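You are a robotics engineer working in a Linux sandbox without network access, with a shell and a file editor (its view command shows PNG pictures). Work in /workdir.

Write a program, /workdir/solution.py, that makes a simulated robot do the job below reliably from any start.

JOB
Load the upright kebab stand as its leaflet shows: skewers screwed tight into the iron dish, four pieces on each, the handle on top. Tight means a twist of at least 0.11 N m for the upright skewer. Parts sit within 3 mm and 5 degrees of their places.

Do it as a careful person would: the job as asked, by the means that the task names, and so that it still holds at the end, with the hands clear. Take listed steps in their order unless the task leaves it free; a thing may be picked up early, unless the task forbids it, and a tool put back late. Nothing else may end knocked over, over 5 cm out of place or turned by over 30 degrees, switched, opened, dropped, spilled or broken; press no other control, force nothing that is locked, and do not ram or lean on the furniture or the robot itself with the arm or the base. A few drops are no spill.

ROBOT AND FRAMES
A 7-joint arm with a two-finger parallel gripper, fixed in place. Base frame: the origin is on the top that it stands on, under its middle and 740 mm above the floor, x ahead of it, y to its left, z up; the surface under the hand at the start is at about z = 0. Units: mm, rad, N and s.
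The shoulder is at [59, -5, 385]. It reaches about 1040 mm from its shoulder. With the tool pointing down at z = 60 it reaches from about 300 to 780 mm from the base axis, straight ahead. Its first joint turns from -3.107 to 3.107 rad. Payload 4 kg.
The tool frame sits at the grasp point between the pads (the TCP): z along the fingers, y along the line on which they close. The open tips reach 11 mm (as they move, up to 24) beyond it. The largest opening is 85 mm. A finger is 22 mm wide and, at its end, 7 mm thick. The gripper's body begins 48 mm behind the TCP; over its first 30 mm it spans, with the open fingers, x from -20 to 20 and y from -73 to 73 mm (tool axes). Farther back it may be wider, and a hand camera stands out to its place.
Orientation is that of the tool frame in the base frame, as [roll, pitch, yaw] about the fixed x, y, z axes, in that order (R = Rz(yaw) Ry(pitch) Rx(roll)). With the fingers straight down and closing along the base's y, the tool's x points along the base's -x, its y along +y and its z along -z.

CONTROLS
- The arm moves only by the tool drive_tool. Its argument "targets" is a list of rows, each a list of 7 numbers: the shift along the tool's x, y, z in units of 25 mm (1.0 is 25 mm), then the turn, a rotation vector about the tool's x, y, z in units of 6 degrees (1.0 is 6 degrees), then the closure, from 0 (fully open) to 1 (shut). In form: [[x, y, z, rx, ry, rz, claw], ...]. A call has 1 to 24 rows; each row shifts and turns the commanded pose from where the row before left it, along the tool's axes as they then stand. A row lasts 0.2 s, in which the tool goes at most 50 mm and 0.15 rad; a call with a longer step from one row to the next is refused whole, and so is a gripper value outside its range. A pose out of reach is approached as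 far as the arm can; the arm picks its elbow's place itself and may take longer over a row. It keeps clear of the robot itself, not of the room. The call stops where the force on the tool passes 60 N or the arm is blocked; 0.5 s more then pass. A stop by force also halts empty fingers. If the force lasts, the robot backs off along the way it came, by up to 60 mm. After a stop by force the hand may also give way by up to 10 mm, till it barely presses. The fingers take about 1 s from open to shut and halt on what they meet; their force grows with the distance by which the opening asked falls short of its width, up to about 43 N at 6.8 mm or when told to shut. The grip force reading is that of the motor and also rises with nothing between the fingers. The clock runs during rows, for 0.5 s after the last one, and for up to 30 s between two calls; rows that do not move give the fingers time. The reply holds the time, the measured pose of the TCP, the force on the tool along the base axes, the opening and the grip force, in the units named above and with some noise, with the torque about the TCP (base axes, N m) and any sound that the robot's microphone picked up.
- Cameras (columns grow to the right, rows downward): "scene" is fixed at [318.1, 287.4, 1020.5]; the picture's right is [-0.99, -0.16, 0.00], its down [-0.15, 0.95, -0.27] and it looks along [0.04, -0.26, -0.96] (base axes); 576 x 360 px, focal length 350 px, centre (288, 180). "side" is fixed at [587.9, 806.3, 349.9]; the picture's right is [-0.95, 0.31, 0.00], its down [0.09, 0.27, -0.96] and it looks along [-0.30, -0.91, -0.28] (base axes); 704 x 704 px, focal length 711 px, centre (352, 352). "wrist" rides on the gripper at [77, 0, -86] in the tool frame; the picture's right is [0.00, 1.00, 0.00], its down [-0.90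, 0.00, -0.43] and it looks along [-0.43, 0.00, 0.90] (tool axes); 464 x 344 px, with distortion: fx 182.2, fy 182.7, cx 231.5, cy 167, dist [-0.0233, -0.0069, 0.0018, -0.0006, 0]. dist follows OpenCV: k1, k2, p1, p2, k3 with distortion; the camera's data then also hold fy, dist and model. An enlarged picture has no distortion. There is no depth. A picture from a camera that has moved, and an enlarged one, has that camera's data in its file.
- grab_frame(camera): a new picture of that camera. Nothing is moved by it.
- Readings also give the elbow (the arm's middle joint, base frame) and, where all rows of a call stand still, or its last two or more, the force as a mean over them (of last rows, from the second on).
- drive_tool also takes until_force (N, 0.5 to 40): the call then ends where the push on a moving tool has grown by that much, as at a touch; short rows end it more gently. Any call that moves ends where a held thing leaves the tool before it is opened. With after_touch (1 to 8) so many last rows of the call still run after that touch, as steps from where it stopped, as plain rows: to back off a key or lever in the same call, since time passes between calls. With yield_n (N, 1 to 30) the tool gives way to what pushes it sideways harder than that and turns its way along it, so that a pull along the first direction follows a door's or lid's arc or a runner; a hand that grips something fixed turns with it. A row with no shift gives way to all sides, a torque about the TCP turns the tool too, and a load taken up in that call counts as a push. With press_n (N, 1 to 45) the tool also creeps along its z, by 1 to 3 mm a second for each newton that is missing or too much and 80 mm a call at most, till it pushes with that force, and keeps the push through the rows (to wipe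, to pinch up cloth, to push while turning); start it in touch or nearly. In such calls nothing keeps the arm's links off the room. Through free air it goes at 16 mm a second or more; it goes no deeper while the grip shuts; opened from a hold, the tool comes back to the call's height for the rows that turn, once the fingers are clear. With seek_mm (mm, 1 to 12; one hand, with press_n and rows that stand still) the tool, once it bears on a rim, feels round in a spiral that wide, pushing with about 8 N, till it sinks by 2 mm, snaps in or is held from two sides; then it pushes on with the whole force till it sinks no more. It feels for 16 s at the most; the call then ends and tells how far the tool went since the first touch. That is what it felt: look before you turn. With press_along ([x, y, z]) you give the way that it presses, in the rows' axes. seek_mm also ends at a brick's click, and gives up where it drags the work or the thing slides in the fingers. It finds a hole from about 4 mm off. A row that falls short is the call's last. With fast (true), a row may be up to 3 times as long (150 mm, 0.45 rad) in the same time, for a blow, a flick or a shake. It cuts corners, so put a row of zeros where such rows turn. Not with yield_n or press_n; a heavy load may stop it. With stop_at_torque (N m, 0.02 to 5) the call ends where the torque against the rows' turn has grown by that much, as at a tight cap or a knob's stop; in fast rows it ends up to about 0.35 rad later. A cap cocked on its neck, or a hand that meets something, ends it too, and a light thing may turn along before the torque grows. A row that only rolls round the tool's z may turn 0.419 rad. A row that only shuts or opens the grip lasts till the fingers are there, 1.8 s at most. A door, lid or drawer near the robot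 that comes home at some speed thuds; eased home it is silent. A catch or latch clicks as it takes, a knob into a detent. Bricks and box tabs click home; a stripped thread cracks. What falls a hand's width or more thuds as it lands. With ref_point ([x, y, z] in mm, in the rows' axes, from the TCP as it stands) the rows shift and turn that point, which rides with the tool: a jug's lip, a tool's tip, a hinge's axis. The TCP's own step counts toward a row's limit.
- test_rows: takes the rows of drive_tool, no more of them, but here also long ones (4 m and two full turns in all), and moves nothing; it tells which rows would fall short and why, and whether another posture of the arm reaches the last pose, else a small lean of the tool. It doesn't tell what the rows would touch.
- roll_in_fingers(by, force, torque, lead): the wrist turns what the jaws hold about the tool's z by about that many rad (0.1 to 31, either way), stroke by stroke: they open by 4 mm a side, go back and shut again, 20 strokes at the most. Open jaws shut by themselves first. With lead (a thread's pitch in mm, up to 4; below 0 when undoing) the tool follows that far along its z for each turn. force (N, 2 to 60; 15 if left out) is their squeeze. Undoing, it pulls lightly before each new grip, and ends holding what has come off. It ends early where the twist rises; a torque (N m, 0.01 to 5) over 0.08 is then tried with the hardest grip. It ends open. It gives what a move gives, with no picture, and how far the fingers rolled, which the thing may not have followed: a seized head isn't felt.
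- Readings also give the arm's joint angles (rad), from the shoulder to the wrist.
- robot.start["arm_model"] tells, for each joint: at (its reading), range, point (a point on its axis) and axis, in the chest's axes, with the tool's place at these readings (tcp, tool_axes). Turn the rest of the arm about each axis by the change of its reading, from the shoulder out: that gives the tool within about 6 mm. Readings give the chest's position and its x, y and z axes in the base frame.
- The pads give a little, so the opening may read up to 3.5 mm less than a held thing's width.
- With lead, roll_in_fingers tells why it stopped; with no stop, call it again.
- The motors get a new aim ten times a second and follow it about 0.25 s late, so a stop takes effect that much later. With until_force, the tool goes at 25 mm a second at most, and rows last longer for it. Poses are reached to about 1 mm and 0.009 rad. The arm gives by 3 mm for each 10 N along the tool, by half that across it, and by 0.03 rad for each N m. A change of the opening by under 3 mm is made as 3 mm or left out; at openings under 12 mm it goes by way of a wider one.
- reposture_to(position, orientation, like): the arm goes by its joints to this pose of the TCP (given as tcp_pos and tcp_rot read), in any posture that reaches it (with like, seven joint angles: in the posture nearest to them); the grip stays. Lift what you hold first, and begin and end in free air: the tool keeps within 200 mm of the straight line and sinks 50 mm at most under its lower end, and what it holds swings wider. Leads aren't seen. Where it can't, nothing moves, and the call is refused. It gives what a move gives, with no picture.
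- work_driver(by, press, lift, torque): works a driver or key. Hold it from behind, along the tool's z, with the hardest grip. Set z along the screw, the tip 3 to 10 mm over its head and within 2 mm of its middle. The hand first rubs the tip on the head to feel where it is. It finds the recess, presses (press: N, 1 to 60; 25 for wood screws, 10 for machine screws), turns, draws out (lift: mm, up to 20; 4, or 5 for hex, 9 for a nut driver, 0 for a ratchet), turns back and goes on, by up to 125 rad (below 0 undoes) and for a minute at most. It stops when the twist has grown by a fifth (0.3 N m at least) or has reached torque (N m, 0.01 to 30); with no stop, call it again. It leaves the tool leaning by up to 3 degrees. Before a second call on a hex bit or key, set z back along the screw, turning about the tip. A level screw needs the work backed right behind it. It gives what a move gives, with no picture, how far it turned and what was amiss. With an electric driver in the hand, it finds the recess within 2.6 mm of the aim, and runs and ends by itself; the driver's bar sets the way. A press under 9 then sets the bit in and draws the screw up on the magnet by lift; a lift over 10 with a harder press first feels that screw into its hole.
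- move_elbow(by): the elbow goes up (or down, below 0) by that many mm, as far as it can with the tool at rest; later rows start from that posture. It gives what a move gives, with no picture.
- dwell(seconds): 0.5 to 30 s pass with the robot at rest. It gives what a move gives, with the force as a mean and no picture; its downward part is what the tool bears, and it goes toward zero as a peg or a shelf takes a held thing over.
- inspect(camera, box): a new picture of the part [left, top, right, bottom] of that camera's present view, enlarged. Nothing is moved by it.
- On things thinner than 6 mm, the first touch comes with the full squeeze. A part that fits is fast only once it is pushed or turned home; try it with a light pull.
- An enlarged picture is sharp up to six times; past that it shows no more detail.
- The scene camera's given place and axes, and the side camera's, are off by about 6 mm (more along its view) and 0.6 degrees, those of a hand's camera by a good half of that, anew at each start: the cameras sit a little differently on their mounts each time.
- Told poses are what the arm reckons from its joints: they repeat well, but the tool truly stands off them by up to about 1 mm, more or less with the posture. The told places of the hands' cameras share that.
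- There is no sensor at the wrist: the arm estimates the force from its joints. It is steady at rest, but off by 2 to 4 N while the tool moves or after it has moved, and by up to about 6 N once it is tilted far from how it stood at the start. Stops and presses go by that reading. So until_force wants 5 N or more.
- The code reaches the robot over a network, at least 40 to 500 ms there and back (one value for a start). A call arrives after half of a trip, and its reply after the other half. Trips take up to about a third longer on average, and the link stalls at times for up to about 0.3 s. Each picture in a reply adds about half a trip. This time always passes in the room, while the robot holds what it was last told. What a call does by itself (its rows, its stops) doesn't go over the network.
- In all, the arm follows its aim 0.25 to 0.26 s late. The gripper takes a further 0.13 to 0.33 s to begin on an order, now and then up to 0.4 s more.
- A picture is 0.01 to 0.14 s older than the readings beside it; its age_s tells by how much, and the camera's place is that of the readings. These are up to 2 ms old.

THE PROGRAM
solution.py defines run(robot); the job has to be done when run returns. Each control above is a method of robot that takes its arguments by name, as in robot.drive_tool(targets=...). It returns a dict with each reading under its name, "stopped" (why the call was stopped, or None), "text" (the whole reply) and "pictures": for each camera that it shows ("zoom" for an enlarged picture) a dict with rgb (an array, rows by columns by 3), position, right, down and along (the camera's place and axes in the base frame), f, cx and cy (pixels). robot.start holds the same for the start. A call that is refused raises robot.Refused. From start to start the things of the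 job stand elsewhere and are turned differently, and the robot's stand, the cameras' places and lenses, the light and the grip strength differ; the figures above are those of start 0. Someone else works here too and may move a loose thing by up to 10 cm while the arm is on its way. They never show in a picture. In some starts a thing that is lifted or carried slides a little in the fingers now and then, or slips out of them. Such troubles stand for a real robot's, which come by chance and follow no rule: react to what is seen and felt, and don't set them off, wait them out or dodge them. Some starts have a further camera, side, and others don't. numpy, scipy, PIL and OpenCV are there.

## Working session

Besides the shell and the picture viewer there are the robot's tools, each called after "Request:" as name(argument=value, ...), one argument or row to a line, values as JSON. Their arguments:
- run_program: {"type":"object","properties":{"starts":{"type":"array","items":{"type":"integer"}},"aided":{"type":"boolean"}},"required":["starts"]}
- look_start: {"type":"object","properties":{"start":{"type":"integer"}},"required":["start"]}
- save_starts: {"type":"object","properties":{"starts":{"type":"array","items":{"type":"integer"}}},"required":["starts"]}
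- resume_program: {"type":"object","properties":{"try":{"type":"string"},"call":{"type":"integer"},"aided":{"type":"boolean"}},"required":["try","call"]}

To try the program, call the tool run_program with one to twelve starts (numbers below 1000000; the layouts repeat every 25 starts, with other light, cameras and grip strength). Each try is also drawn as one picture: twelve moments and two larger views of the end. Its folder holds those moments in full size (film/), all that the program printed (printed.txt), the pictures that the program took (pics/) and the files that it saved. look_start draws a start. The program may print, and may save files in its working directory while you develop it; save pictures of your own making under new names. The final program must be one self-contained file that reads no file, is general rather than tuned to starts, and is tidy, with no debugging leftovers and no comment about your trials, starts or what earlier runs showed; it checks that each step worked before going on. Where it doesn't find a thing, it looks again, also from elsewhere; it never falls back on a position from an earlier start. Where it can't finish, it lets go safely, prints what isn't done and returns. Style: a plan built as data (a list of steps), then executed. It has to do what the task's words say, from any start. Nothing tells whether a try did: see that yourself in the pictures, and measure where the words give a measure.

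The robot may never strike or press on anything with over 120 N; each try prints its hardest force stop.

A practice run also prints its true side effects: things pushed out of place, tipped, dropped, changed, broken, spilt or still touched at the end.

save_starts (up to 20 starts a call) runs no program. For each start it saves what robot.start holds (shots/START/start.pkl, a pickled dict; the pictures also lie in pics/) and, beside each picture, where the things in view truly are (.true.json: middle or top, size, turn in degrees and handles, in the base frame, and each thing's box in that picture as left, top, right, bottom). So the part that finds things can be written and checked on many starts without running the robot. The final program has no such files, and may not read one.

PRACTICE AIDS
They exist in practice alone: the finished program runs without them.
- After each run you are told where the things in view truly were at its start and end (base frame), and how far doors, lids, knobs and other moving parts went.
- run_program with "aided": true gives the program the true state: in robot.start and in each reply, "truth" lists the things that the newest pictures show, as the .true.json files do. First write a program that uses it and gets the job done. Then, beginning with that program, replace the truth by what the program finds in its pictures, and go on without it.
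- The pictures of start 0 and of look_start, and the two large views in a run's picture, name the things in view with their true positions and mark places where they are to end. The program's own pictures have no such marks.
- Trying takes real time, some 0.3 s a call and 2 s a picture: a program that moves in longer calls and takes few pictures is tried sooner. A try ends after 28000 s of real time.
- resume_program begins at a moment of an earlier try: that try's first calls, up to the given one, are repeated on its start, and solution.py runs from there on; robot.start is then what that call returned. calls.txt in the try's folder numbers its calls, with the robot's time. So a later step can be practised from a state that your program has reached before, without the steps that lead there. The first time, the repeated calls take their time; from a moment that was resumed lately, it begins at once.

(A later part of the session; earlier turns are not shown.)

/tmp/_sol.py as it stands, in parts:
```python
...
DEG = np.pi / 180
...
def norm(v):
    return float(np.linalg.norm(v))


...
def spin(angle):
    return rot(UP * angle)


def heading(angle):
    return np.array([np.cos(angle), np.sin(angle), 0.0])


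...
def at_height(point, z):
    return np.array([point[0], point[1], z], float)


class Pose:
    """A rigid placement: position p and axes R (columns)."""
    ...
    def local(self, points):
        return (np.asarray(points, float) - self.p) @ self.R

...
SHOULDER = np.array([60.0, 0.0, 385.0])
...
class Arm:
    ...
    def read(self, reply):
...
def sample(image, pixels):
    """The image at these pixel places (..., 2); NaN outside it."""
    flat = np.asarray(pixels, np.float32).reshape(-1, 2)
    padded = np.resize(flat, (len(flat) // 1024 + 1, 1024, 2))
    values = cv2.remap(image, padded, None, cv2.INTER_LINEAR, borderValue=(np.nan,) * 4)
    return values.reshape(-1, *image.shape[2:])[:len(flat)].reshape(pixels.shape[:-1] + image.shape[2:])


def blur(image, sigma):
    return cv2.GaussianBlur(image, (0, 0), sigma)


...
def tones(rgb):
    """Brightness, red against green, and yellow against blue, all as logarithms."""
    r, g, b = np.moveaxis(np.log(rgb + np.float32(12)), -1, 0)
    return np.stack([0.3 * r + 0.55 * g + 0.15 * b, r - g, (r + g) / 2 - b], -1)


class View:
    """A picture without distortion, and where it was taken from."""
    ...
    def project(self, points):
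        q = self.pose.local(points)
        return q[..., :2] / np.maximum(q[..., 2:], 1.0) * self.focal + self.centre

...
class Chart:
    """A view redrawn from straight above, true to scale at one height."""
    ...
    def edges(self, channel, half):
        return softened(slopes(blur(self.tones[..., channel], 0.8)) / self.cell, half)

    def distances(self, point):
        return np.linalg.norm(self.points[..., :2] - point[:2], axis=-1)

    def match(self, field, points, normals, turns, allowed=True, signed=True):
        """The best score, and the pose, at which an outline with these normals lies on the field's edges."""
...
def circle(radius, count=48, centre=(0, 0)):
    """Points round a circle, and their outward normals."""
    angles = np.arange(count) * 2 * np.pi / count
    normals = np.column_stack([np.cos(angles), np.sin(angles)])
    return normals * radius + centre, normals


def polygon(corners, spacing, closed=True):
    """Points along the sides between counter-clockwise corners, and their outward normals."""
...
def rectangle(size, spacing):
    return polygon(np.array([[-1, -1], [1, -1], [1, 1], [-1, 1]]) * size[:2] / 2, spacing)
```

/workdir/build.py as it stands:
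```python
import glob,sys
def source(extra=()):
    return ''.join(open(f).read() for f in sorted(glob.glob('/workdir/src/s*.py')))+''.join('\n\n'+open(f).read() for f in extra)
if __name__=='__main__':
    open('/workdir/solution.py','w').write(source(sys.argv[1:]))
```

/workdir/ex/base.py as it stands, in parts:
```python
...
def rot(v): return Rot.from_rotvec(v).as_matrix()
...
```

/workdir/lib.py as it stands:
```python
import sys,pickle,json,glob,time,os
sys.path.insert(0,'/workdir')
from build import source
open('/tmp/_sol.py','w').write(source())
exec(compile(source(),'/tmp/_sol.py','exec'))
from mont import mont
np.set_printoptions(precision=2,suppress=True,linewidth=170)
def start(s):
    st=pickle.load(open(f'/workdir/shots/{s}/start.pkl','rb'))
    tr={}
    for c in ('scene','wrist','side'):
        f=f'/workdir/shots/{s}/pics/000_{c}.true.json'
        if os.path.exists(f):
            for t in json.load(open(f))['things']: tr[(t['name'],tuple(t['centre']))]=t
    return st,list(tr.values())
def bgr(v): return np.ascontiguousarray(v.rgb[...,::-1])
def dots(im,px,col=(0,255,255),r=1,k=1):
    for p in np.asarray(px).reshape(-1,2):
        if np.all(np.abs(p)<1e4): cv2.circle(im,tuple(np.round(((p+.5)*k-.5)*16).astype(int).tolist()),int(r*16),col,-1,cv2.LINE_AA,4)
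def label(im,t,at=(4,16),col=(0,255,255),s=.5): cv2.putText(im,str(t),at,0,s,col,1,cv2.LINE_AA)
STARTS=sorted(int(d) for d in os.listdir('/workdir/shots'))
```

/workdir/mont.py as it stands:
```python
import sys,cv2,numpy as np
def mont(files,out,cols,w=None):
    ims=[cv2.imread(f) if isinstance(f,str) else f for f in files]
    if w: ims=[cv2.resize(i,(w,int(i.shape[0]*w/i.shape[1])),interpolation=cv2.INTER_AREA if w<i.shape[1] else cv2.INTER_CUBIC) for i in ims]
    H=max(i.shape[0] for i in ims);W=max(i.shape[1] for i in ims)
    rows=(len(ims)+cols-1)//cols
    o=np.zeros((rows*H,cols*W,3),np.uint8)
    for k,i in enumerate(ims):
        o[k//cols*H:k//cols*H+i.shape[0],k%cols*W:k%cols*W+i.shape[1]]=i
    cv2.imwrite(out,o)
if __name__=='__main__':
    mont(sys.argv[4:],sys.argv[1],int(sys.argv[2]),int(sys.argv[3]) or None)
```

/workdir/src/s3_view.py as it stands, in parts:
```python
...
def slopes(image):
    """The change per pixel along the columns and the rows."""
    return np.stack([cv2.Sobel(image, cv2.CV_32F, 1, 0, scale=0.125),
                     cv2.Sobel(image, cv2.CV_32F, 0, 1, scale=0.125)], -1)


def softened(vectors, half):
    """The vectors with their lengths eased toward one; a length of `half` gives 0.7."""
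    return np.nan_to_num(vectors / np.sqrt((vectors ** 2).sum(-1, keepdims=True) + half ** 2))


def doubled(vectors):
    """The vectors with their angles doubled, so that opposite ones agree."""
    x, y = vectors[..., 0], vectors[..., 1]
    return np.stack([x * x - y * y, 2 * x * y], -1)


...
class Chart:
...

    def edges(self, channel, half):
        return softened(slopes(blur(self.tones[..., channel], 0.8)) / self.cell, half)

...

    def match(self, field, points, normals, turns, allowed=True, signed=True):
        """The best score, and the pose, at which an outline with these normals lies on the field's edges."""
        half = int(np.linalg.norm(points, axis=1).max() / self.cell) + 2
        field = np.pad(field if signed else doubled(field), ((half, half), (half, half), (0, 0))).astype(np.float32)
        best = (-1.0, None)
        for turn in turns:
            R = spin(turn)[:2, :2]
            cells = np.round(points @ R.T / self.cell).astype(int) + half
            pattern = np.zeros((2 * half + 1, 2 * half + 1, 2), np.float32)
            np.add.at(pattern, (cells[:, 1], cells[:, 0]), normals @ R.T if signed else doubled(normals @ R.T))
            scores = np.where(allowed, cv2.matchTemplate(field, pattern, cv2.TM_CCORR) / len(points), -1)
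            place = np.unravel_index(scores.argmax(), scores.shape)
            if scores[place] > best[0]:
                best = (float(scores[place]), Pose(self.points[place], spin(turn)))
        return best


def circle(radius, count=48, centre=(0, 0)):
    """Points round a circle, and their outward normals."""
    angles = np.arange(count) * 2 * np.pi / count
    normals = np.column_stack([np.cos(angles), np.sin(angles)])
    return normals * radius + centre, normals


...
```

```bash
cd /workdir && cat > src/s5_map.py <<'E'


# --------------------------------------------------------------------------
# The rough map: what a wide picture tells
# --------------------------------------------------------------------------

SLATE_SIZE = np.array([264.0, 211.0, 12.0])
RACK_SIZE = np.array([210.0, 68.0, 14.0])
RACK_PITCH = 70.0
LEAFLET_WIDTH, LEAFLET_HEIGHT, LEAFLET_LEAN = 420.0, 297.0, 30 * DEG
WORK_REACH = 950.0

# Least and greatest tones of each colour, against those of the counter.
COLOURS = {
    "orange": ((-3, 0.40, 0.30), (3, 3, 3)),
    "onion": ((-3, 0.11, -3), (3, 3, 0.10)),
    "green": ((-3, -3, 0.24), (3, -0.04, 3)),
    "paneer": ((0.10, -0.03, 0.07), (3, 0.14, 0.36)),
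    "wood": ((-0.15, 0.12, 0.25), (3, 0.42, 3)),
    "knob": ((-3, 0.14, 0.15), (0.0, 0.45, 0.62)),
    "plain": ((-3, -0.09, -0.12), (0.25, 0.09, 0.12)),
}


def likeness(relative_tones, colour):
    """From 0 to 1, how well each pixel has the colour."""
    low, high = COLOURS[colour]
    inside = np.minimum(relative_tones - np.float32(low), np.float32(high) - relative_tones)
    return np.nan_to_num(np.clip(inside / np.float32([0.16, 0.06, 0.08]) + 0.5, 0, 1).min(-1))


def counter_tones(view, dish):
    """The tones of the counter, as seen round the dish."""
    ring = np.vstack([circle(radius, 60, dish.p[:2])[0] for radius in (97, 105, 115)])
    return np.nanmedian(sample(view.tones, view.project(np.column_stack([ring, np.zeros(len(ring))]))), 0)


def ring_mean(image, cell, inner, outer):
    steps = np.arange(-int(outer / cell), int(outer / cell) + 1) * cell
    radii = np.hypot(*np.meshgrid(steps, steps))
    kernel = ((radii >= inner) & (radii <= outer)).astype(np.float32)
    return cv2.filter2D(image, -1, kernel / kernel.sum(), borderType=cv2.BORDER_CONSTANT)


def spot_dish(view):
    chart = Chart(view, at_height(SHOULDER, 15), WORK_REACH, 3.0)
    dark = ring_mean(np.nan_to_num(chart.tones[..., 0]), 3.0, 60, 80)
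    score, pose = chart.match(chart.edges(0, 0.025), *circle(86, 90), [0.0],
                              dark < ring_mean(np.nan_to_num(chart.tones[..., 0], nan=9), 3.0, 95, 110) - 0.2)
    return Pose(at_height(pose.p, 0)) if score > 0.6 else None


def spot_slate(view, dish):
    chart = Chart(view, at_height(dish.p, SLATE_SIZE[2] / 2), 600, 4.0)
    score, pose = chart.match(chart.edges(0, 0.02), *rectangle(SLATE_SIZE, 6), np.arange(0, 180, 1.5) * DEG,
                              chart.distances(SHOULDER) > 200)
    return Pose(at_height(pose.p, 0), pose.R) if score > 0.55 else None


def spot_rack(view, dish):
    chart = Chart(view, at_height(dish.p, RACK_SIZE[2] / 2), 500, 4.0)
    score, pose = chart.match(-chart.edges(2, 0.02), *rectangle(RACK_SIZE, 6), np.arange(0, 180, 2) * DEG)
    return Pose(at_height(pose.p, 0), pose.R) if score > 0.55 else None


def spot_leaflet(view, dish):
    """The middle of the leaflet's lower edge, with y pointing to its back."""
    chart = Chart(view, at_height(dish.p, 0), 700, 4.0)
    half = LEAFLET_WIDTH / 2
    edge = polygon([[-half, 0], [half, 0]], 5, closed=False)
    beyond = [polygon([[x, 0], [x + 70, 0]], 5, closed=False) for x in (-half - 80, half + 10)]
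    points = np.vstack([edge[0]] + [part[0] for part in beyond])
    normals = np.vstack([edge[1]] + [-part[1] for part in beyond])
    field = -chart.edges(0, 0.012)
    best = (0.0, None)
    for turn in np.arange(0, 360, 1.5) * DEG:
        behind = (chart.points - dish.p) @ heading(turn + np.pi / 2)
        allowed = (behind > 80) & (chart.distances(dish.p) < 450)
        best = max(best, chart.match(field, points, normals, [turn], allowed), key=lambda found: found[0])
    print('leaflet', round(best[0], 2), end=' ')
    return best[1] if best[0] > 0.35 else None


def spot_blobs(view, base, colour, centre, reach, radius=16.0):
    """Scores and places of the patches of this colour that stand alone on a plain ground, the best first."""
    chart = Chart(view, centre, reach, 2.0)
    like = likeness(chart.tones - base, colour)
    ground = ring_mean(likeness(chart.tones - base, "plain"), 2.0, 1.6 * radius, 2.1 * radius)
    score = (ring_mean(like, 2.0, 0.35 * radius, radius) - ring_mean(like, 2.0, 1.5 * radius, 1.9 * radius)) * ground
    score = blur(score, 1.5)
    peaks = (score == ndimage.maximum_filter(score, int(radius))) & (score > 0.1)
    return sorted(zip(score[peaks].tolist(), chart.points[peaks]), key=lambda blob: -blob[0])
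E
cat > t3.py <<'E'
from lib import *
def one(s):
    st,tr=start(s); v=View(st['pictures']['scene']); out=f'{s}: '
    d=[t for t in tr if 'dish' in t['name']][0]; im=bgr(v)
    dish=spot_dish(v)
    if dish is None or norm(dish.p[:2]-d['centre'][:2])>30: out+='NO DISH '; dish=Pose([*d['centre'][:2],0])
    off=dish.p[:2]-d['centre'][:2]
    base=counter_tones(v,dish)
    def draw(pose,pts,z,col):
        if pose is not None: dots(im,v.project(pose(np.c_[pts,np.full(len(pts),z)])),col,1.2)
    draw(dish,circle(86)[0],15,(0,255,0))
    sl=spot_slate(v,dish); draw(sl,rectangle(SLATE_SIZE,15)[0],12,(255,255,0))
    ra=spot_rack(v,dish); draw(ra,rectangle(RACK_SIZE,15)[0],14,(255,0,0))
    le=spot_leaflet(v,dish)
    if le is not None:
        pts=rectangle(np.array([420,297.]),15)[0]+[0,148.5]
        dots(im,v.project(le(np.c_[pts[:,0],pts[:,1]*.5,pts[:,1]*.866])),(0,0,255),1.2)
        out+=f'leaf {le.local(dish.p)[:2].round()} '
    for n,p in (('slate',sl),('rack',ra),('leaflet',le)):
        if p is None: out+='NO '+n+' '
    for k,n,r in (('orange','orange',16),('onion','onion',17),('green','green',16),('paneer','paneer',15),('knob','three',13)):
        T=np.array([t['centre'][:2] for t in tr if t['name'].startswith(n)])+off
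        bl=spot_blobs(v,base,k,at_height(dish.p,22),560,r)
        good=[sc for sc,p in bl if np.linalg.norm(T-p[:2],axis=1).min()<22]; bad=[(sc,p) for sc,p in bl if np.linalg.norm(T-p[:2],axis=1).min()>=22]
        if len(good)!=len(T) or min(good)<.35 or (bad and bad[0][0]>.2): out+=f'{k} {np.round(good,2)} bad {[round(b[0],2) for b in bad[:2]]} '
        for sc,p in bad[:2]:
            if sc>.2: dots(im,v.project(p),(255,0,255),3)
    label(im,s); print(out,flush=True); return im
if __name__=='__main__':
    from multiprocessing import Pool
    cv2.setNumThreads(1)
    ss=[int(a) for a in sys.argv[1:]] or STARTS
    with Pool(2) as P: ims=P.map(one,ss)
    pickle.dump(dict(zip(ss,ims)),open('/tmp/ims.pkl','wb'))
E
time OMP_NUM_THREADS=1 python3 t3.py
```

```text
leaflet 0.74 9: leaf [  -8. -200.] knob [0.68] bad [0.41, 0.38] 
leaflet 0.71 0: leaf [ -21. -147.] orange [0.92 0.91 0.9 ] bad [0.28, 0.22] knob [0.85] bad [0.33, 0.27] 
leaflet 0.78 10: leaf [-178. -387.] paneer [0.81 0.63 0.62] bad [0.24, 0.22] 
leaflet 0.7 1: leaf [ -17. -130.] paneer [0.86 0.85 0.82] bad [0.2, 0.16] knob [0.84] bad [0.26, 0.19] 
leaflet 0.72 11: leaf [  -3. -218.] knob [0.82] bad [0.29, 0.2] 
leaflet 0.7 2: leaf [   6. -198.] knob [0.83] bad [0.22, 0.19] 
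leaflet 0.75 12: leaf [ 188. -240.] NO slate 
leaflet 0.55 3: leaf [161. -92.] paneer [0.72 0.25 0.24] bad [0.16, 0.15] knob [0.8] bad [0.29, 0.28] 
leaflet 0.71 13: leaf [ -25. -218.] paneer [0.86 0.83 0.82] bad [0.24, 0.23] knob [0.81] bad [0.31, 0.26] 
leaflet 0.68 4: leaf [-312. -200.] green [0.93 0.9  0.9 ] bad [0.22] knob [0.81] bad [0.54, 0.39] 
leaflet 0.75 14: leaf [ 186. -383.] NO rack knob [0.8] bad [0.27, 0.24] 
leaflet 0.69 5: leaf [ 108. -388.] knob [0.86] bad [0.36, 0.22] 
leaflet 0.75 15: leaf [ -17. -203.] paneer [0.86 0.86 0.8 ] bad [0.25, 0.21] knob [0.38] bad [0.2, 0.13] 
leaflet 0.71 6: leaf [-114. -383.] 
leaflet 0.77 16: leaf [   6. -392.] paneer [0.28 0.23 0.13] bad [0.19, 0.17] 
leaflet 0.74 7: leaf [  -4. -232.] orange [0.91 0.85 0.79] bad [0.25, 0.17] onion [0.95 0.95 0.85] bad [0.21, 0.17] knob [0.82] bad [0.37, 0.29] 
leaflet 0.75 17: NO DISH leaf [-182. -387.] NO slate paneer [0.8  0.79 0.74] bad [0.24, 0.2] knob [0.82] bad [0.22, 0.2] 
leaflet 0.67 8: leaf [ 147. -415.] NO rack orange [0.91 0.91 0.9 ] bad [0.24, 0.16] knob [0.69] bad [0.26, 0.21] 
leaflet 0.7 18: leaf [ -31. -206.] orange [0.91 0.91 0.86] bad [0.32, 0.17] knob [0.37] bad [0.28, 0.24] 
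leaflet 0.65 102: leaf [  -2. -393.] paneer [0.73 0.39 0.33] bad [0.24, 0.22] 
leaflet 0.72 19: leaf [ 141. -408.] 
leaflet 0.75 103: leaf [  -8. -156.] paneer [0.86 0.86 0.84] bad [0.22, 0.2] knob [0.84] bad [0.28, 0.28] 
leaflet 0.71 20: leaf [ -16. -256.] knob [0.82] bad [0.26, 0.21] 
leaflet 0.67 104: leaf [  -8. -216.] knob [0.82] bad [0.22, 0.19] 
leaflet 0.63 21: leaf [-122. -376.] NO slate orange [0.88 0.24] bad [] green [0.9  0.75 0.28] bad [] knob [0.79] bad [0.39, 0.24] 
leaflet 0.72 105: leaf [ -14. -220.] paneer [0.84 0.84 0.83] bad [0.3, 0.23] knob [0.82] bad [0.26, 0.24] 
leaflet 0.74 22: leaf [ 130. -397.] paneer [0.85 0.78 0.28] bad [0.2, 0.2] 
leaflet 0.71 106: leaf [   8. -128.] 
leaflet 0.73 23: leaf [-106. -399.] paneer [0.76 0.75 0.66] bad [0.23, 0.2] 
leaflet 0.78 107: leaf [ -78. -398.] NO slate onion [0.96 0.95] bad [0.14, 0.14] knob [0.63] bad [0.21, 0.21] 
leaflet 0.65 24: leaf [-147. -394.] knob [0.66] bad [0.22, 0.22] 
leaflet 0.74 108: leaf [ -22. -192.] knob [] bad [0.18, 0.17] 
leaflet 0.72 100: leaf [ -26. -146.] paneer [0.87 0.86 0.83] bad [0.25, 0.22] knob [0.84] bad [0.33, 0.21] 
leaflet 0.73 109: leaf [   4. -196.] knob [0.66] bad [0.36, 0.35] 
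leaflet 0.61 101: leaf [  93. -408.] knob [0.82] bad [0.21, 0.16] 
leaflet 0.77 110: NO DISH leaf [ 238. -374.] NO slate green [0.92] bad [0.49, 0.13] knob [0.66] bad [0.22, 0.21] 
leaflet 0.67 111: leaf [ -48. -296.] paneer [0.85 0.81 0.18] bad [0.12, 0.12] knob [0.75] bad [0.21, 0.16] 
leaflet 0.68 120: leaf [ -12. -248.] paneer [0.85 0.84] bad [0.23, 0.16] knob [0.54] bad [0.26, 0.17] 
leaflet 0.67 112: leaf [ -60. -396.] knob [0.6] bad [0.28, 0.15] 
leaflet 0.75 121: leaf [ -11. -209.] orange [0.85 0.65] bad [0.13] knob [0.84] bad [0.23, 0.2] 
leaflet 0.68 113: leaf [ -29. -218.] knob [0.83] bad [0.24, 0.21] 
leaflet 0.71 122: leaf [ -85. -126.] NO rack knob [0.81] bad [0.24, 0.18] 
leaflet 0.7 114: NO DISH leaf [  12. -400.] orange [] bad [0.91, 0.91] onion [] bad [0.81, 0.73] green [] bad [0.94, 0.91] paneer [] bad [0.77, 0.77] knob [0.82] bad [0.27, 0.25] 
leaflet 0.72 123: leaf [  56. -196.] knob [0.58] bad [0.31, 0.28] 
leaflet 0.71 115: leaf [-154. -372.] NO slate 
leaflet 0.69 124: leaf [ 206. -387.] orange [0.91 0.91 0.9 ] bad [0.2, 0.17] paneer [0.85 0.83 0.82] bad [0.25, 0.19] knob [0.83] bad [0.41, 0.34] 
leaflet 0.7 116: leaf [  12. -220.] paneer [0.8  0.79 0.78] bad [0.23, 0.17] knob [0.85] bad [0.26, 0.24] 
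leaflet 0.7 125: leaf [ -24. -144.] orange [0.93 0.92 0.91] bad [0.22, 0.19] knob [0.78] bad [0.28, 0.24] 
leaflet 0.69 117: leaf [  85. -190.] knob [0.84] bad [0.43, 0.26] 
leaflet 0.67 126: leaf [ -17. -124.] 
leaflet 0.61 118: leaf [  88. -438.] NO rack orange [0.9  0.89 0.28] bad [] knob [0.38] bad [0.37, 0.28] 
leaflet 0.67 127: leaf [   8. -201.] paneer [0.86 0.85] bad [0.13, 0.1] knob [0.75] bad [0.29, 0.26] 
leaflet 0.7 119: leaf [ 145. -404.] paneer [0.82 0.81 0.69] bad [0.21, 0.18] knob [0.79] bad [0.22, 0.18] 
leaflet 0.71 128: leaf [ -98. -398.] orange [0.87 0.71 0.29] bad [] paneer [0.75 0.72 0.32] bad [0.14] knob [0.72] bad [0.49, 0.31] 
leaflet 0.71 129: NO DISH leaf [ -16. -216.] orange [0.88 0.85 0.14] bad [] knob [0.74] bad [0.26, 0.22] 
leaflet 0.68 138: leaf [ -34. -217.] onion [0.96 0.87 0.21] bad [] 
leaflet 0.74 130: leaf [ -12. -224.] orange [0.92 0.9  0.9 ] bad [0.23, 0.18] knob [0.83] bad [0.37, 0.24] 
leaflet 0.74 139: leaf [ 174. -392.] knob [0.72] bad [0.21, 0.13] 
leaflet 0.75 131: leaf [ 118. -377.] knob [0.67] bad [0.23, 0.18] 
leaflet 0.71 132: leaf [  -4. -232.] paneer [0.76 0.22 0.16] bad [0.13, 0.12] knob [0.69] bad [0.22, 0.21] 
leaflet 0.8 133: leaf [  37. -433.] knob [0.44] bad [0.23, 0.17] 
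leaflet 0.69 134: leaf [   5. -196.] knob [0.66] bad [0.39, 0.31] 
leaflet 0.72 135: leaf [  -4. -236.] paneer [0.84 0.82 0.29] bad [0.19, 0.15] knob [0.13] bad [0.2, 0.2] 
leaflet 0.73 136: leaf [  48. -393.] knob [0.84] bad [0.28, 0.26] 
leaflet 0.71 137: leaf [  -4. -172.] knob [0.81] bad [0.41, 0.38] 
real	3m5.867s
user	5m30.686s
sys	0m1.953s
```

```bash
cd /workdir && python3 - <<'E'
import pickle
from mont import mont
d=pickle.load(open('/tmp/ims.pkl','rb'))
mont([d[s] for s in (17,110,114,129,12,14,21,107,115,122,118,16,102,132,135)],'v/a.png',3)
E
```

```text
(no output)
```

View /workdir/v/a.png

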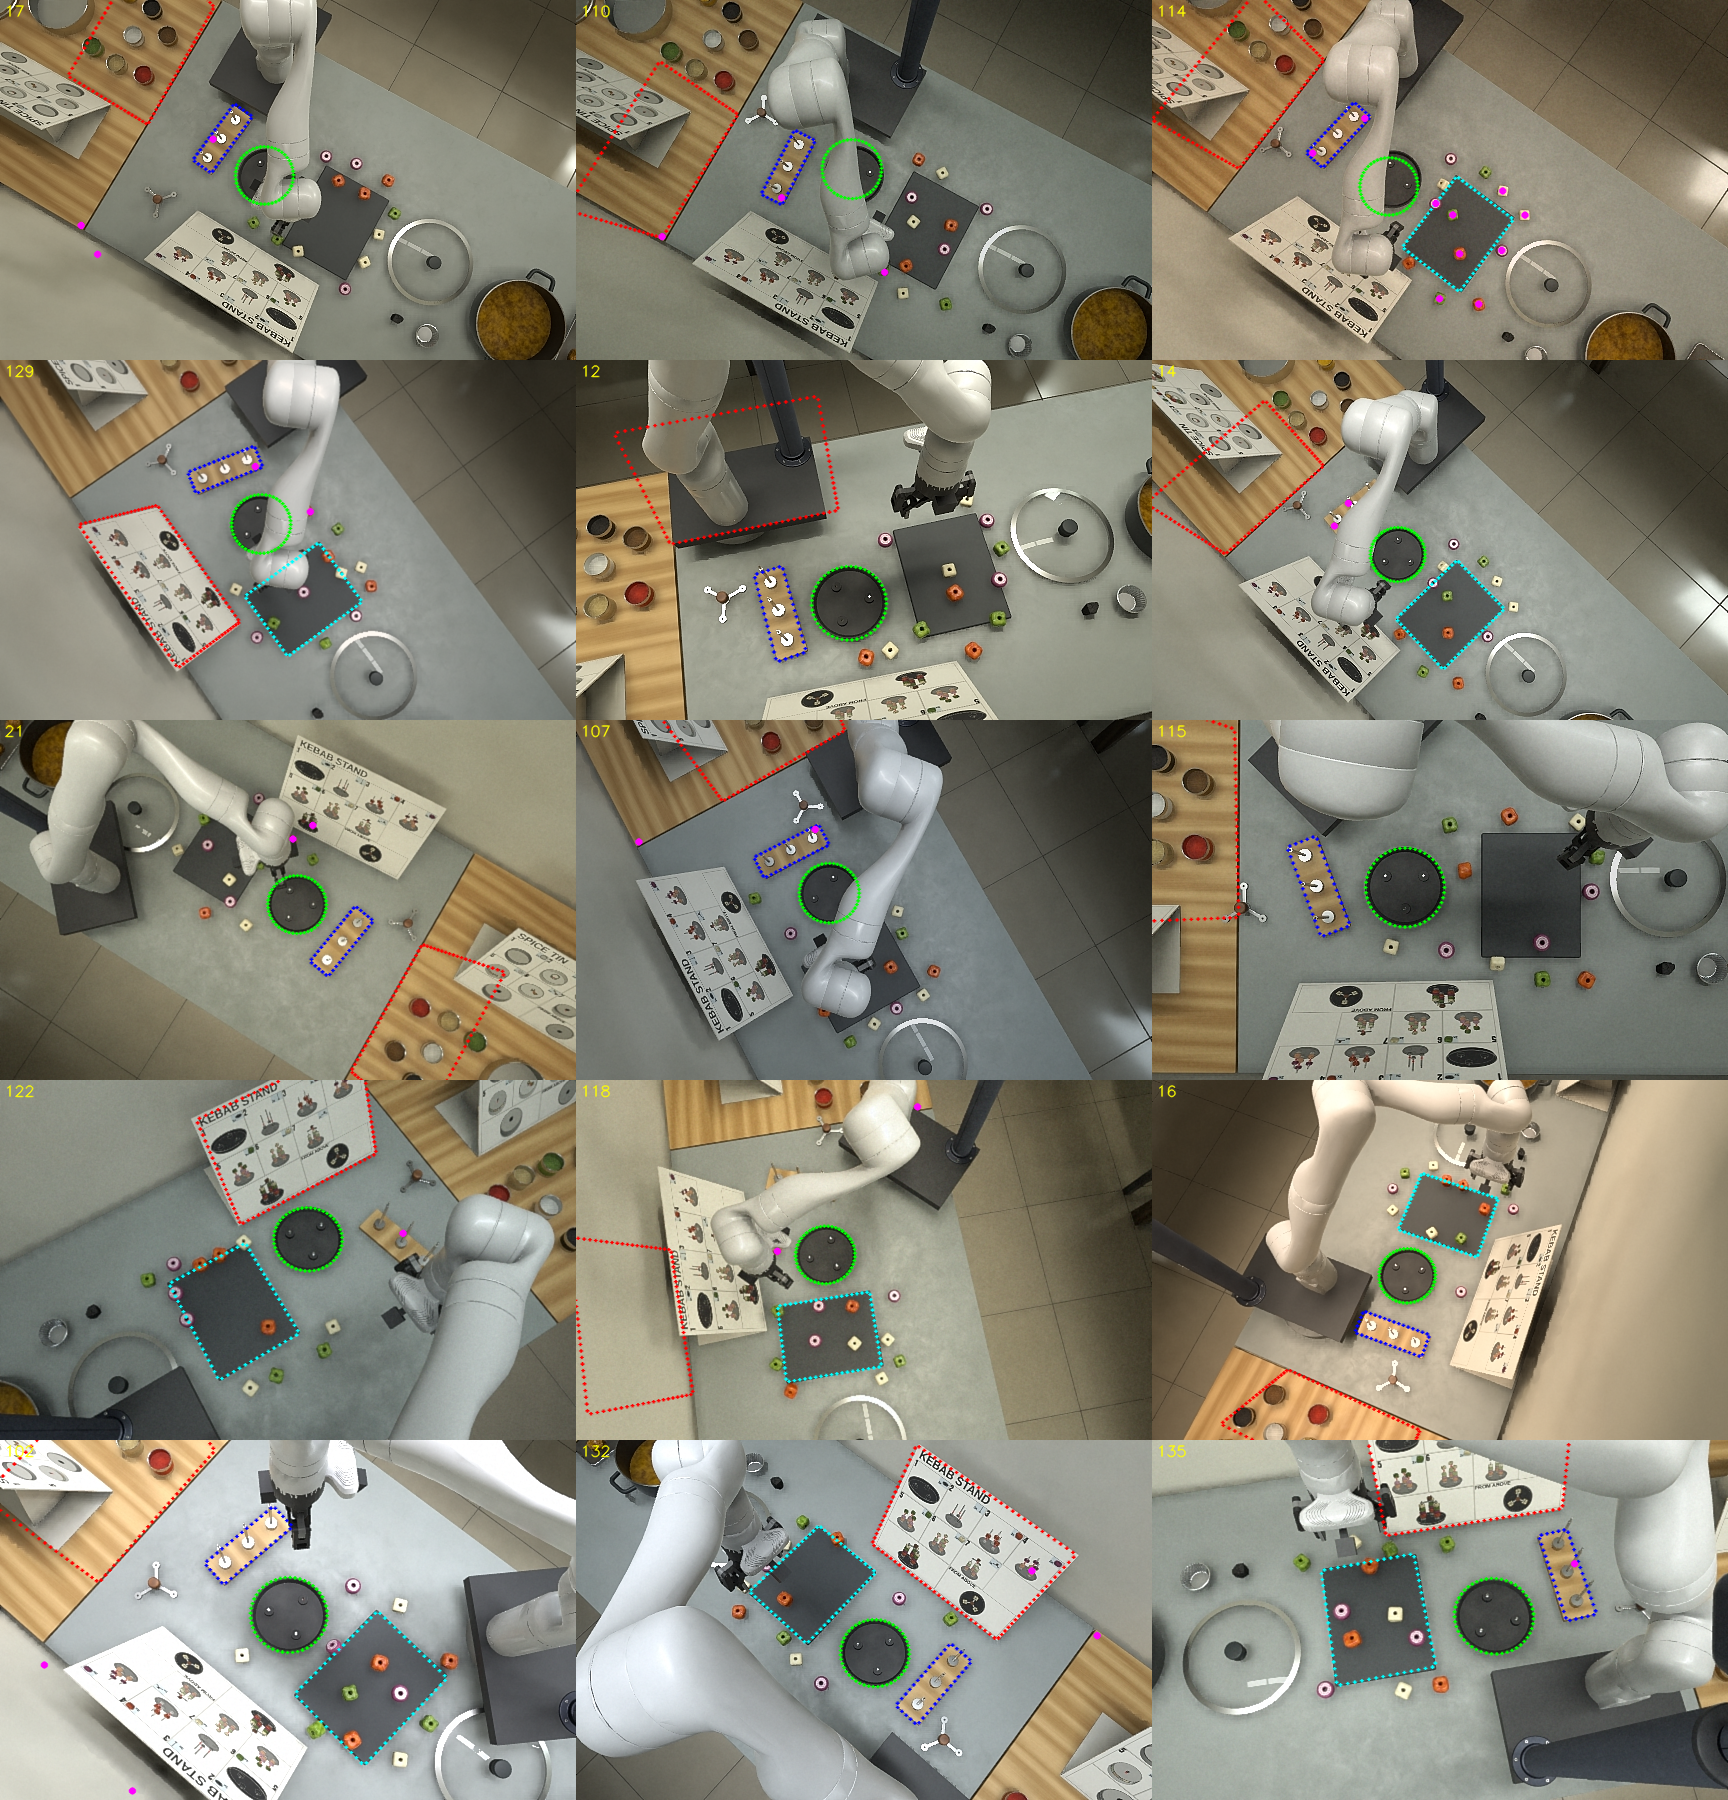

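```bash
cd /workdir && python3 - <<'E'
import re
p='src/s3_view.py'; s=open(p).read()
s=s.replace('''    def edges(self, channel, half):
        return softened(slopes(blur(self.tones[..., channel], 0.8)) / self.cell, half)''','''    def edges(self, weights, half):
        """Where this mix of the tones rises, and which way."""
        return softened(slopes(blur(self.tones @ np.float32(weights), 0.9)) / self.cell, half)''')
open(p,'w').write(s)
p='src/s5_map.py'; s=open(p).read()
s=s.replace("chart.edges(0, 0.025)","chart.edges([1, 0, 0], 0.025)").replace("chart.edges(0, 0.02)","chart.edges([1, 0, 0], 0.012)").replace("-chart.edges(2, 0.02)","chart.edges([0, 0, -1], 0.015)").replace("-chart.edges(0, 0.012)","chart.edges([-1, 1.5, 0], 0.008)")
s=s.replace("600, 4.0)","550, 5.0)")
s=s.replace('''    print('leaflet', round(best[0], 2), end=' ')
    return best[1] if best[0] > 0.35 else None''','''    if best[0] < 0.55:
        return None
    across, up = np.meshgrid(np.arange(-180, 180, 4.0), np.arange(10, 120, 4.0))
    face = sample(view.tones[..., 0], view.project(leaflet_face(best[1])(np.stack([across, 0 * up, up], -1))))
    printed = np.mean(face < np.nanmedian(face) - 0.35)
    print('L', round(best[0], 2), round(printed,2), end=' ')
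    return best[1] if 0.04 < printed < 0.3 else None''')
s=s.replace('''def spot_leaflet(''','''def leaflet_face(leaflet):
    """The frame of the leaning sheet: x along its lower edge, z up the sheet."""
    return leaflet @ Pose(R=rot([-LEAFLET_LEAN, 0, 0]))


def spot_leaflet(''')
open(p,'w').write(s)
s=open('t3.py').read()
s=s.replace("    for k,n,r in (","    for k,n,r in () and (").replace("print(out,flush=True)","print(out,end='| ',flush=True)")
open('t3.py','w').write(s)
E
time OMP_NUM_THREADS=1 python3 t3.py
```

```text
L 0.69 0.25 0: leaf [ -15. -147.] | L 0.75 0.3 9: NO leaflet | L 0.68 0.24 1: leaf [ -19. -131.] | L 0.73 0.01 10: NO leaflet | L 0.72 0.24 2: leaf [   6. -198.] | L 0.73 0.24 11: leaf [  -3. -218.] | L 0.59 0.08 3: leaf [161. -92.] | L 0.78 0.01 12: NO leaflet | L 0.72 0.27 13: leaf [ -25. -218.] | L 0.72 0.04 4: leaf [-312. -200.] | L 0.66 0.0 14: NO rack NO leaflet | L 0.73 0.0 5: NO leaflet | L 0.78 0.22 15: leaf [ -17. -203.] | L 0.69 0.14 6: leaf [-242. -374.] | L 0.73 0.07 16: leaf [  19. -444.] | L 0.76 0.24 7: leaf [  -4. -232.] | L 0.76 0.03 17: NO DISH NO leaflet | L 0.69 0.07 8: leaf [   3. -416.] | L 0.73 0.24 18: leaf [ -31. -206.] | L 0.66 0.01 102: NO leaflet | L 0.8 0.08 19: leaf [ 339. -210.] | L 0.78 0.24 103: leaf [  -8. -160.] | L 0.72 0.25 20: leaf [ -16. -256.] | L 0.64 0.25 104: leaf [ -12. -216.] | L 0.73 0.28 105: leaf [ -14. -220.] | L 0.64 0.23 21: leaf [ -87. -206.] NO slate | L 0.72 0.24 106: leaf [   8. -128.] | L 0.73 0.14 22: leaf [-210. -395.] | L 0.8 0.08 107: leaf [  72. -396.] NO slate | L 0.76 0.0 23: NO leaflet | L 0.78 0.23 108: leaf [ -28. -192.] | L 0.74 0.09 24: leaf [  78. -398.] | L 0.73 0.23 109: leaf [   4. -196.] | L 0.7 0.25 100: leaf [ -21. -147.] | L 0.78 0.0 110: NO DISH NO leaflet | L 0.68 0.02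 101: NO leaflet | L 0.69 0.02 111: NO leaflet | L 0.69 0.23 120: leaf [ -12. -248.] | L 0.66 0.11 112: leaf [ -64. -396.] | L 0.79 0.23 121: leaf [ -11. -209.] | L 0.7 0.23 113: leaf [-346. -188.] | L 0.74 0.23 122: leaf [ -85. -126.] | L 0.81 0.08 114: NO DISH leaf [  -3. -404.] | L 0.73 0.3 123: NO leaflet | L 0.74 0.16 115: leaf [-140. -375.] | L 0.65 0.14 124: leaf [ 122. -227.] | L 0.7 0.24 116: leaf [   6. -220.] | L 0.7 0.26 125: leaf [ -20. -144.] | L 0.68 0.22 117: leaf [  85. -190.] | L 0.7 0.0 126: NO leaflet | L 0.64 0.45 118: NO rack NO leaflet | L 0.68 0.22 127: leaf [   8. -201.] | L 0.7 0.24 119: leaf [ -44. -220.] | L 0.7 0.02 128: NO leaflet | L 0.68 0.2 129: NO DISH leaf [ -12. -216.] | L 0.73 0.16 138: leaf [ -58. -395.] | L 0.75 0.27 130: leaf [ -12. -224.] | L 0.72 0.07 139: leaf [ -78. -398.] | L 0.73 0.0 131: NO leaflet | L 0.77 0.0 132: NO leaflet | L 0.83 0.03 133: NO leaflet | L 0.68 0.39 134: NO leaflet | L 0.74 0.27 135: leaf [  -4. -236.] | L 0.72 0.08 136: leaf [  48. -393.] | L 0.73 0.21 137: leaf [  -4. -172.] | 
real	2m26.871s
user	4m20.878s
sys	0m0.873s
```

```bash
cd /workdir && python3 - <<'E'
p='src/s3_view.py'; s=open(p).read()
a=s.index("    def match(self"); b=s.index("def circle(")
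s=s[:a]+'''    def match(self, field, outline, turns, least, signed=True):
        """Scores and poses at which the outline (points and normals) lies on the field's edges, the best first."""
        points, normals = outline
        half = int(np.linalg.norm(points, axis=1).max() / self.cell) + 2
        field = np.pad(field if signed else doubled(field), ((half, half), (half, half), (0, 0))).astype(np.float32)
        found = []
        for turn in turns:
            R = spin(turn)[:2, :2]
            cells = np.round(points @ R.T / self.cell).astype(int) + half
            pattern = np.zeros((2 * half + 1, 2 * half + 1, 2), np.float32)
            np.add.at(pattern, (cells[:, 1], cells[:, 0]), normals @ R.T if signed else doubled(normals @ R.T))
            scores = cv2.matchTemplate(field, pattern, cv2.TM_CCORR) / len(points)
            found += [(score, Pose(at_height(point, 0), spin(turn))) for score, point in self.peaks(scores, least, 5)]
        return sorted(found, key=lambda match: -match[0])

    def peaks(self, scores, least, size):
        top = (scores == cv2.dilate(scores, np.ones((size, size)))) & (scores > least)
        return sorted(zip(scores[top].tolist(), self.points[top]), key=lambda peak: -peak[0])


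'''+s[b:]
open(p,'w').write(s)
p='src/s5_map.py'; s=open(p).read()
a=s.index("def spot_dish(")
s=s[:a]+'''def flat(points, z):
    return np.column_stack([points, np.full(len(points), z)])


def brightness(view, points):
    return sample(view.tones[..., 0], view.project(points))


def spot_dish(view):
    chart = Chart(view, at_height(SHOULDER, 15), WORK_REACH, 3.0)
    for _, pose in chart.match(chart.edges([1, 0, 0], 0.02), circle(86, 90), [0.0], 0.7):
        inside, outside = (brightness(view, pose(flat(circle(radius)[0], 10))) for radius in (70, 102))
        if np.mean(inside < outside - 0.2) > 0.6:
            return pose
    return None


def spot_slate(view, dish):
    chart = Chart(view, at_height(dish.p, SLATE_SIZE[2] / 2), 550, 5.0)
    found = chart.match(chart.edges([1, 0, 0], 0.012), rectangle(SLATE_SIZE, 6), np.arange(0, 180, 1.5) * DEG, 0.6)
    return next((pose for _, pose in found if norm((pose.p - SHOULDER)[:2]) > 200), None)


def spot_rack(view, dish):
    chart = Chart(view, at_height(dish.p, RACK_SIZE[2] / 2), 500, 4.0)
    found = chart.match(chart.edges([0, 0, -1], 0.015), rectangle(RACK_SIZE, 6), np.arange(0, 180, 2) * DEG, 0.65)
    return found[0][1] if found else None


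def leaflet_face(leaflet):
    """The frame of the leaning sheet: x along its lower edge, y up the sheet."""
    return leaflet @ Pose(R=rot([np.pi / 2 - LEAFLET_LEAN, 0, 0]))


def spot_leaflet(view, dish):
    """The middle of the leaflet's lower edge, with y pointing to its back."""
    chart = Chart(view, at_height(dish.p, 0), 700, 5.0)
    half = LEAFLET_WIDTH / 2
    edge = polygon([[-half, 25], [-half, 0], [half, 0], [half, 25]], 5, closed=False)
    border, outward = polygon([[-half, 110], [-half, 0], [half, 0], [half, 110]], 8, closed=False)
    sheet = np.stack(np.meshgrid(np.arange(-180, 180, 6.0), np.arange(10, 120, 6.0)), -1).reshape(-1, 2)
    best = (0.65, None)
    for _, pose in chart.match(chart.edges([-1, 0, 0], 0.008), edge, np.arange(0, 360, 1.5) * DEG, 0.55):
        if not -450 < pose.local(dish.p)[1] < -80:
            continue
        face = leaflet_face(pose)
        inside, outside = (brightness(view, face(flat(border + step * outward, 0))) for step in (-7, 9))
        printed = np.mean(brightness(view, face(flat(sheet, 0))) < np.median(np.nan_to_num(inside)) - 0.4)
        score = np.mean(np.clip(np.nan_to_num(inside - outside) / 0.15, -1, 1))
        if 0.1 < printed < 0.4 and score > best[0]:
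            best = (score, pose)
    print('L', round(best[0], 2), end=' ')
    return best[1]


def spot_blobs(view, base, colour, centre, reach, radius=16.0):
    """Scores and places of the patches of this colour that stand alone on a plain ground, the best first."""
    chart = Chart(view, centre, reach, 2.0)
    like = likeness(chart.tones - base, colour)
    ground = ring_mean(likeness(chart.tones - base, "plain"), 2.0, 1.6 * radius, 2.1 * radius)
    score = (ring_mean(like, 2.0, 0.35 * radius, radius) - ring_mean(like, 2.0, 1.5 * radius, 1.9 * radius)) * ground
    return chart.peaks(blur(score, 1.5), 0.1, int(radius))
'''
open(p,'w').write(s)
E
time OMP_NUM_THREADS=1 python3 t3.py
```

```text
L 1.0 9: leaf [  -5. -200.] | L 1.0 0: leaf [ -21. -144.] | L 0.97 10: leaf [   0. -230.] | L 1.0 1: leaf [ -21. -127.] | L 1.0 11: leaf [   0. -219.] | L 0.98 2: leaf [   7. -198.] | L 0.8 12: leaf [-120. -395.] | L 0.65 3: NO leaflet | L 0.96 13: leaf [ -29. -217.] | L 0.94 4: leaf [ -10. -215.] | L 0.65 14: NO rack NO leaflet | L 0.95 5: leaf [ -15. -225.] | L 0.95 15: leaf [ -23. -201.] | L 1.0 6: leaf [  10. -125.] | L 0.71 16: leaf [-110. -395.] | L 1.0 7: leaf [  -5. -235.] | L 0.91 17: NO DISH leaf [-125. -395.] | L 0.65 8: NO DISH NO rack NO leaflet | L 0.99 18: leaf [ -39. -203.] | L 0.8 102: leaf [   2. -198.] | L 0.73 19: leaf [ -40. -220.] | L 1.0 103: leaf [  -9. -160.] | L 1.0 20: leaf [ -20. -255.] | L 0.99 104: leaf [ -10. -215.] | L 0.8 21: leaf [ -78. -382.] NO slate | L 1.0 105: leaf [  -9. -220.] | L 0.83 22: leaf [-200. -400.] | L 0.99 106: leaf [  10. -125.] | L 0.81 23: leaf [-100. -400.] | L 1.0 107: leaf [ -10. -230.] NO slate | L 0.99 24: leaf [ -10. -220.] | L 1.0 108: leaf [ -30. -194.] | L 0.99 100: leaf [ -29. -144.] | L 1.0 109: leaf [   0.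 -195.] | L 0.84 101: leaf [ -25. -124.] | L 0.92 110: NO DISH leaf [ -85. -380.] | L 0.82 111: leaf [   4. -209.] | L 1.0 120: leaf [ -20. -245.] | L 0.98 112: leaf [  -1. -170.] | L 0.99 121: leaf [ -20. -208.] | L 0.8 113: leaf [ -39. -216.] | L 1.0 122: leaf [ -82. -127.] NO rack | L 0.72 114: NO DISH leaf [   5. -180.] | L 0.99 123: leaf [  55. -195.] | L 0.98 115: leaf [ -27. -204.] | L 1.0 124: leaf [ -10. -220.] | L 0.99 116: leaf [   4. -220.] | L 0.98 125: leaf [ -25. -141.] | L 0.9 117: leaf [  85. -188.] | L 1.0 126: leaf [ -18. -124.] | L 0.65 118: NO rack NO leaflet | L 0.95 127: leaf [-187. -400.] | L 1.0 119: leaf [ -40. -220.] | L 0.99 128: leaf [  -9. -150.] | L 0.98 129: NO DISH leaf [ -10. -215.] | L 0.98 138: leaf [ -29. -217.] | L 1.0 130: leaf [ -15. -225.] | L 0.65 139: NO leaflet | L 0.99 131: leaf [  15. -130.] | L 1.0 132: leaf [  -5. -230.] | L 0.96 133: leaf [ -19. -190.] | L 1.0 134: leaf [   0. -200.] | L 0.83 135: leaf [   1. -235.] | L 0.68 136: leaf [  -2. -223.] | L 0.99 137: leaf [  -1. -170.] | 
real	1m33.655s
user	2m46.235s
sys	0m1.055s
```

```bash
cd /workdir && python3 - <<'E'
p='src/s5_map.py'; s=open(p).read()
s=s.replace('''def brightness(view, points):
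    return sample(view.tones[..., 0], view.project(points))''','''def paleness(view, points):
    """The brightness at these points, with wood and other reddish things counted as dark."""
    return sample(view.tones, view.project(points)) @ [1, -2, 0]''').replace("brightness(view","paleness(view")
s=s.replace("best = (0.65, None)","best = (0.75, None)")
open(p,'w').write(s)
E
time OMP_NUM_THREADS=1 python3 t3.py | tr '|' '\n' | awk '{ if ($2<0.9 || /NO/ || /-[34][0-9][0-9]/) print }'
```

```text
 L 0.75 3: NO leaflet 
 L 0.85 12: leaf [-120. -395.] 
 L 0.75 14: NO rack NO leaflet 
 L 0.83 15: leaf [ -23. -201.] 
 L 0.77 16: leaf [-200. -390.] 
 L 0.75 8: NO DISH NO rack NO leaflet 
 L 0.95 17: NO DISH leaf [-125. -395.] 
 L 0.77 102: leaf [   2. -198.] 
 L 0.79 19: leaf [ 385. -223.] 
 L 0.87 21: leaf [ -78. -382.] NO slate 
 L 0.86 22: leaf [-200. -400.] 
 L 0.81 23: leaf [-100. -400.] 
 L 1.0 107: leaf [ -10. -230.] NO slate 
 L 0.82 101: leaf [ -21. -123.] 
 L 0.97 110: NO DISH leaf [ -85. -380.] 
 L 0.75 111: leaf [  -6. -212.] 
 L 0.78 113: leaf [ -39. -216.] 
 L 1.0 122: leaf [ -82. -127.] NO rack 
 L 0.75 114: NO DISH NO leaflet 
 L 0.89 117: leaf [  85. -188.] 
 L 0.75 118: NO rack NO leaflet 
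 L 0.96 127: leaf [-131. -400.] 
 L 0.96 129: NO DISH leaf [ -10. -215.] 
 L 0.75 139: NO leaflet 
 L 0.83 135: leaf [ -10. -235.] 
 L 0.75 136: NO leaflet 
 
real	1m32.897s
user	2m45.888s
sys	0m0.999s
```

```bash
cd /workdir && python3 - <<'E'
import pickle
from mont import mont
d=pickle.load(open('/tmp/ims.pkl','rb'))
mont([d[s] for s in (3,12,16,17,19,22,23,127,136)],'v/a.png',3)
E
```

```text
(no output)
```

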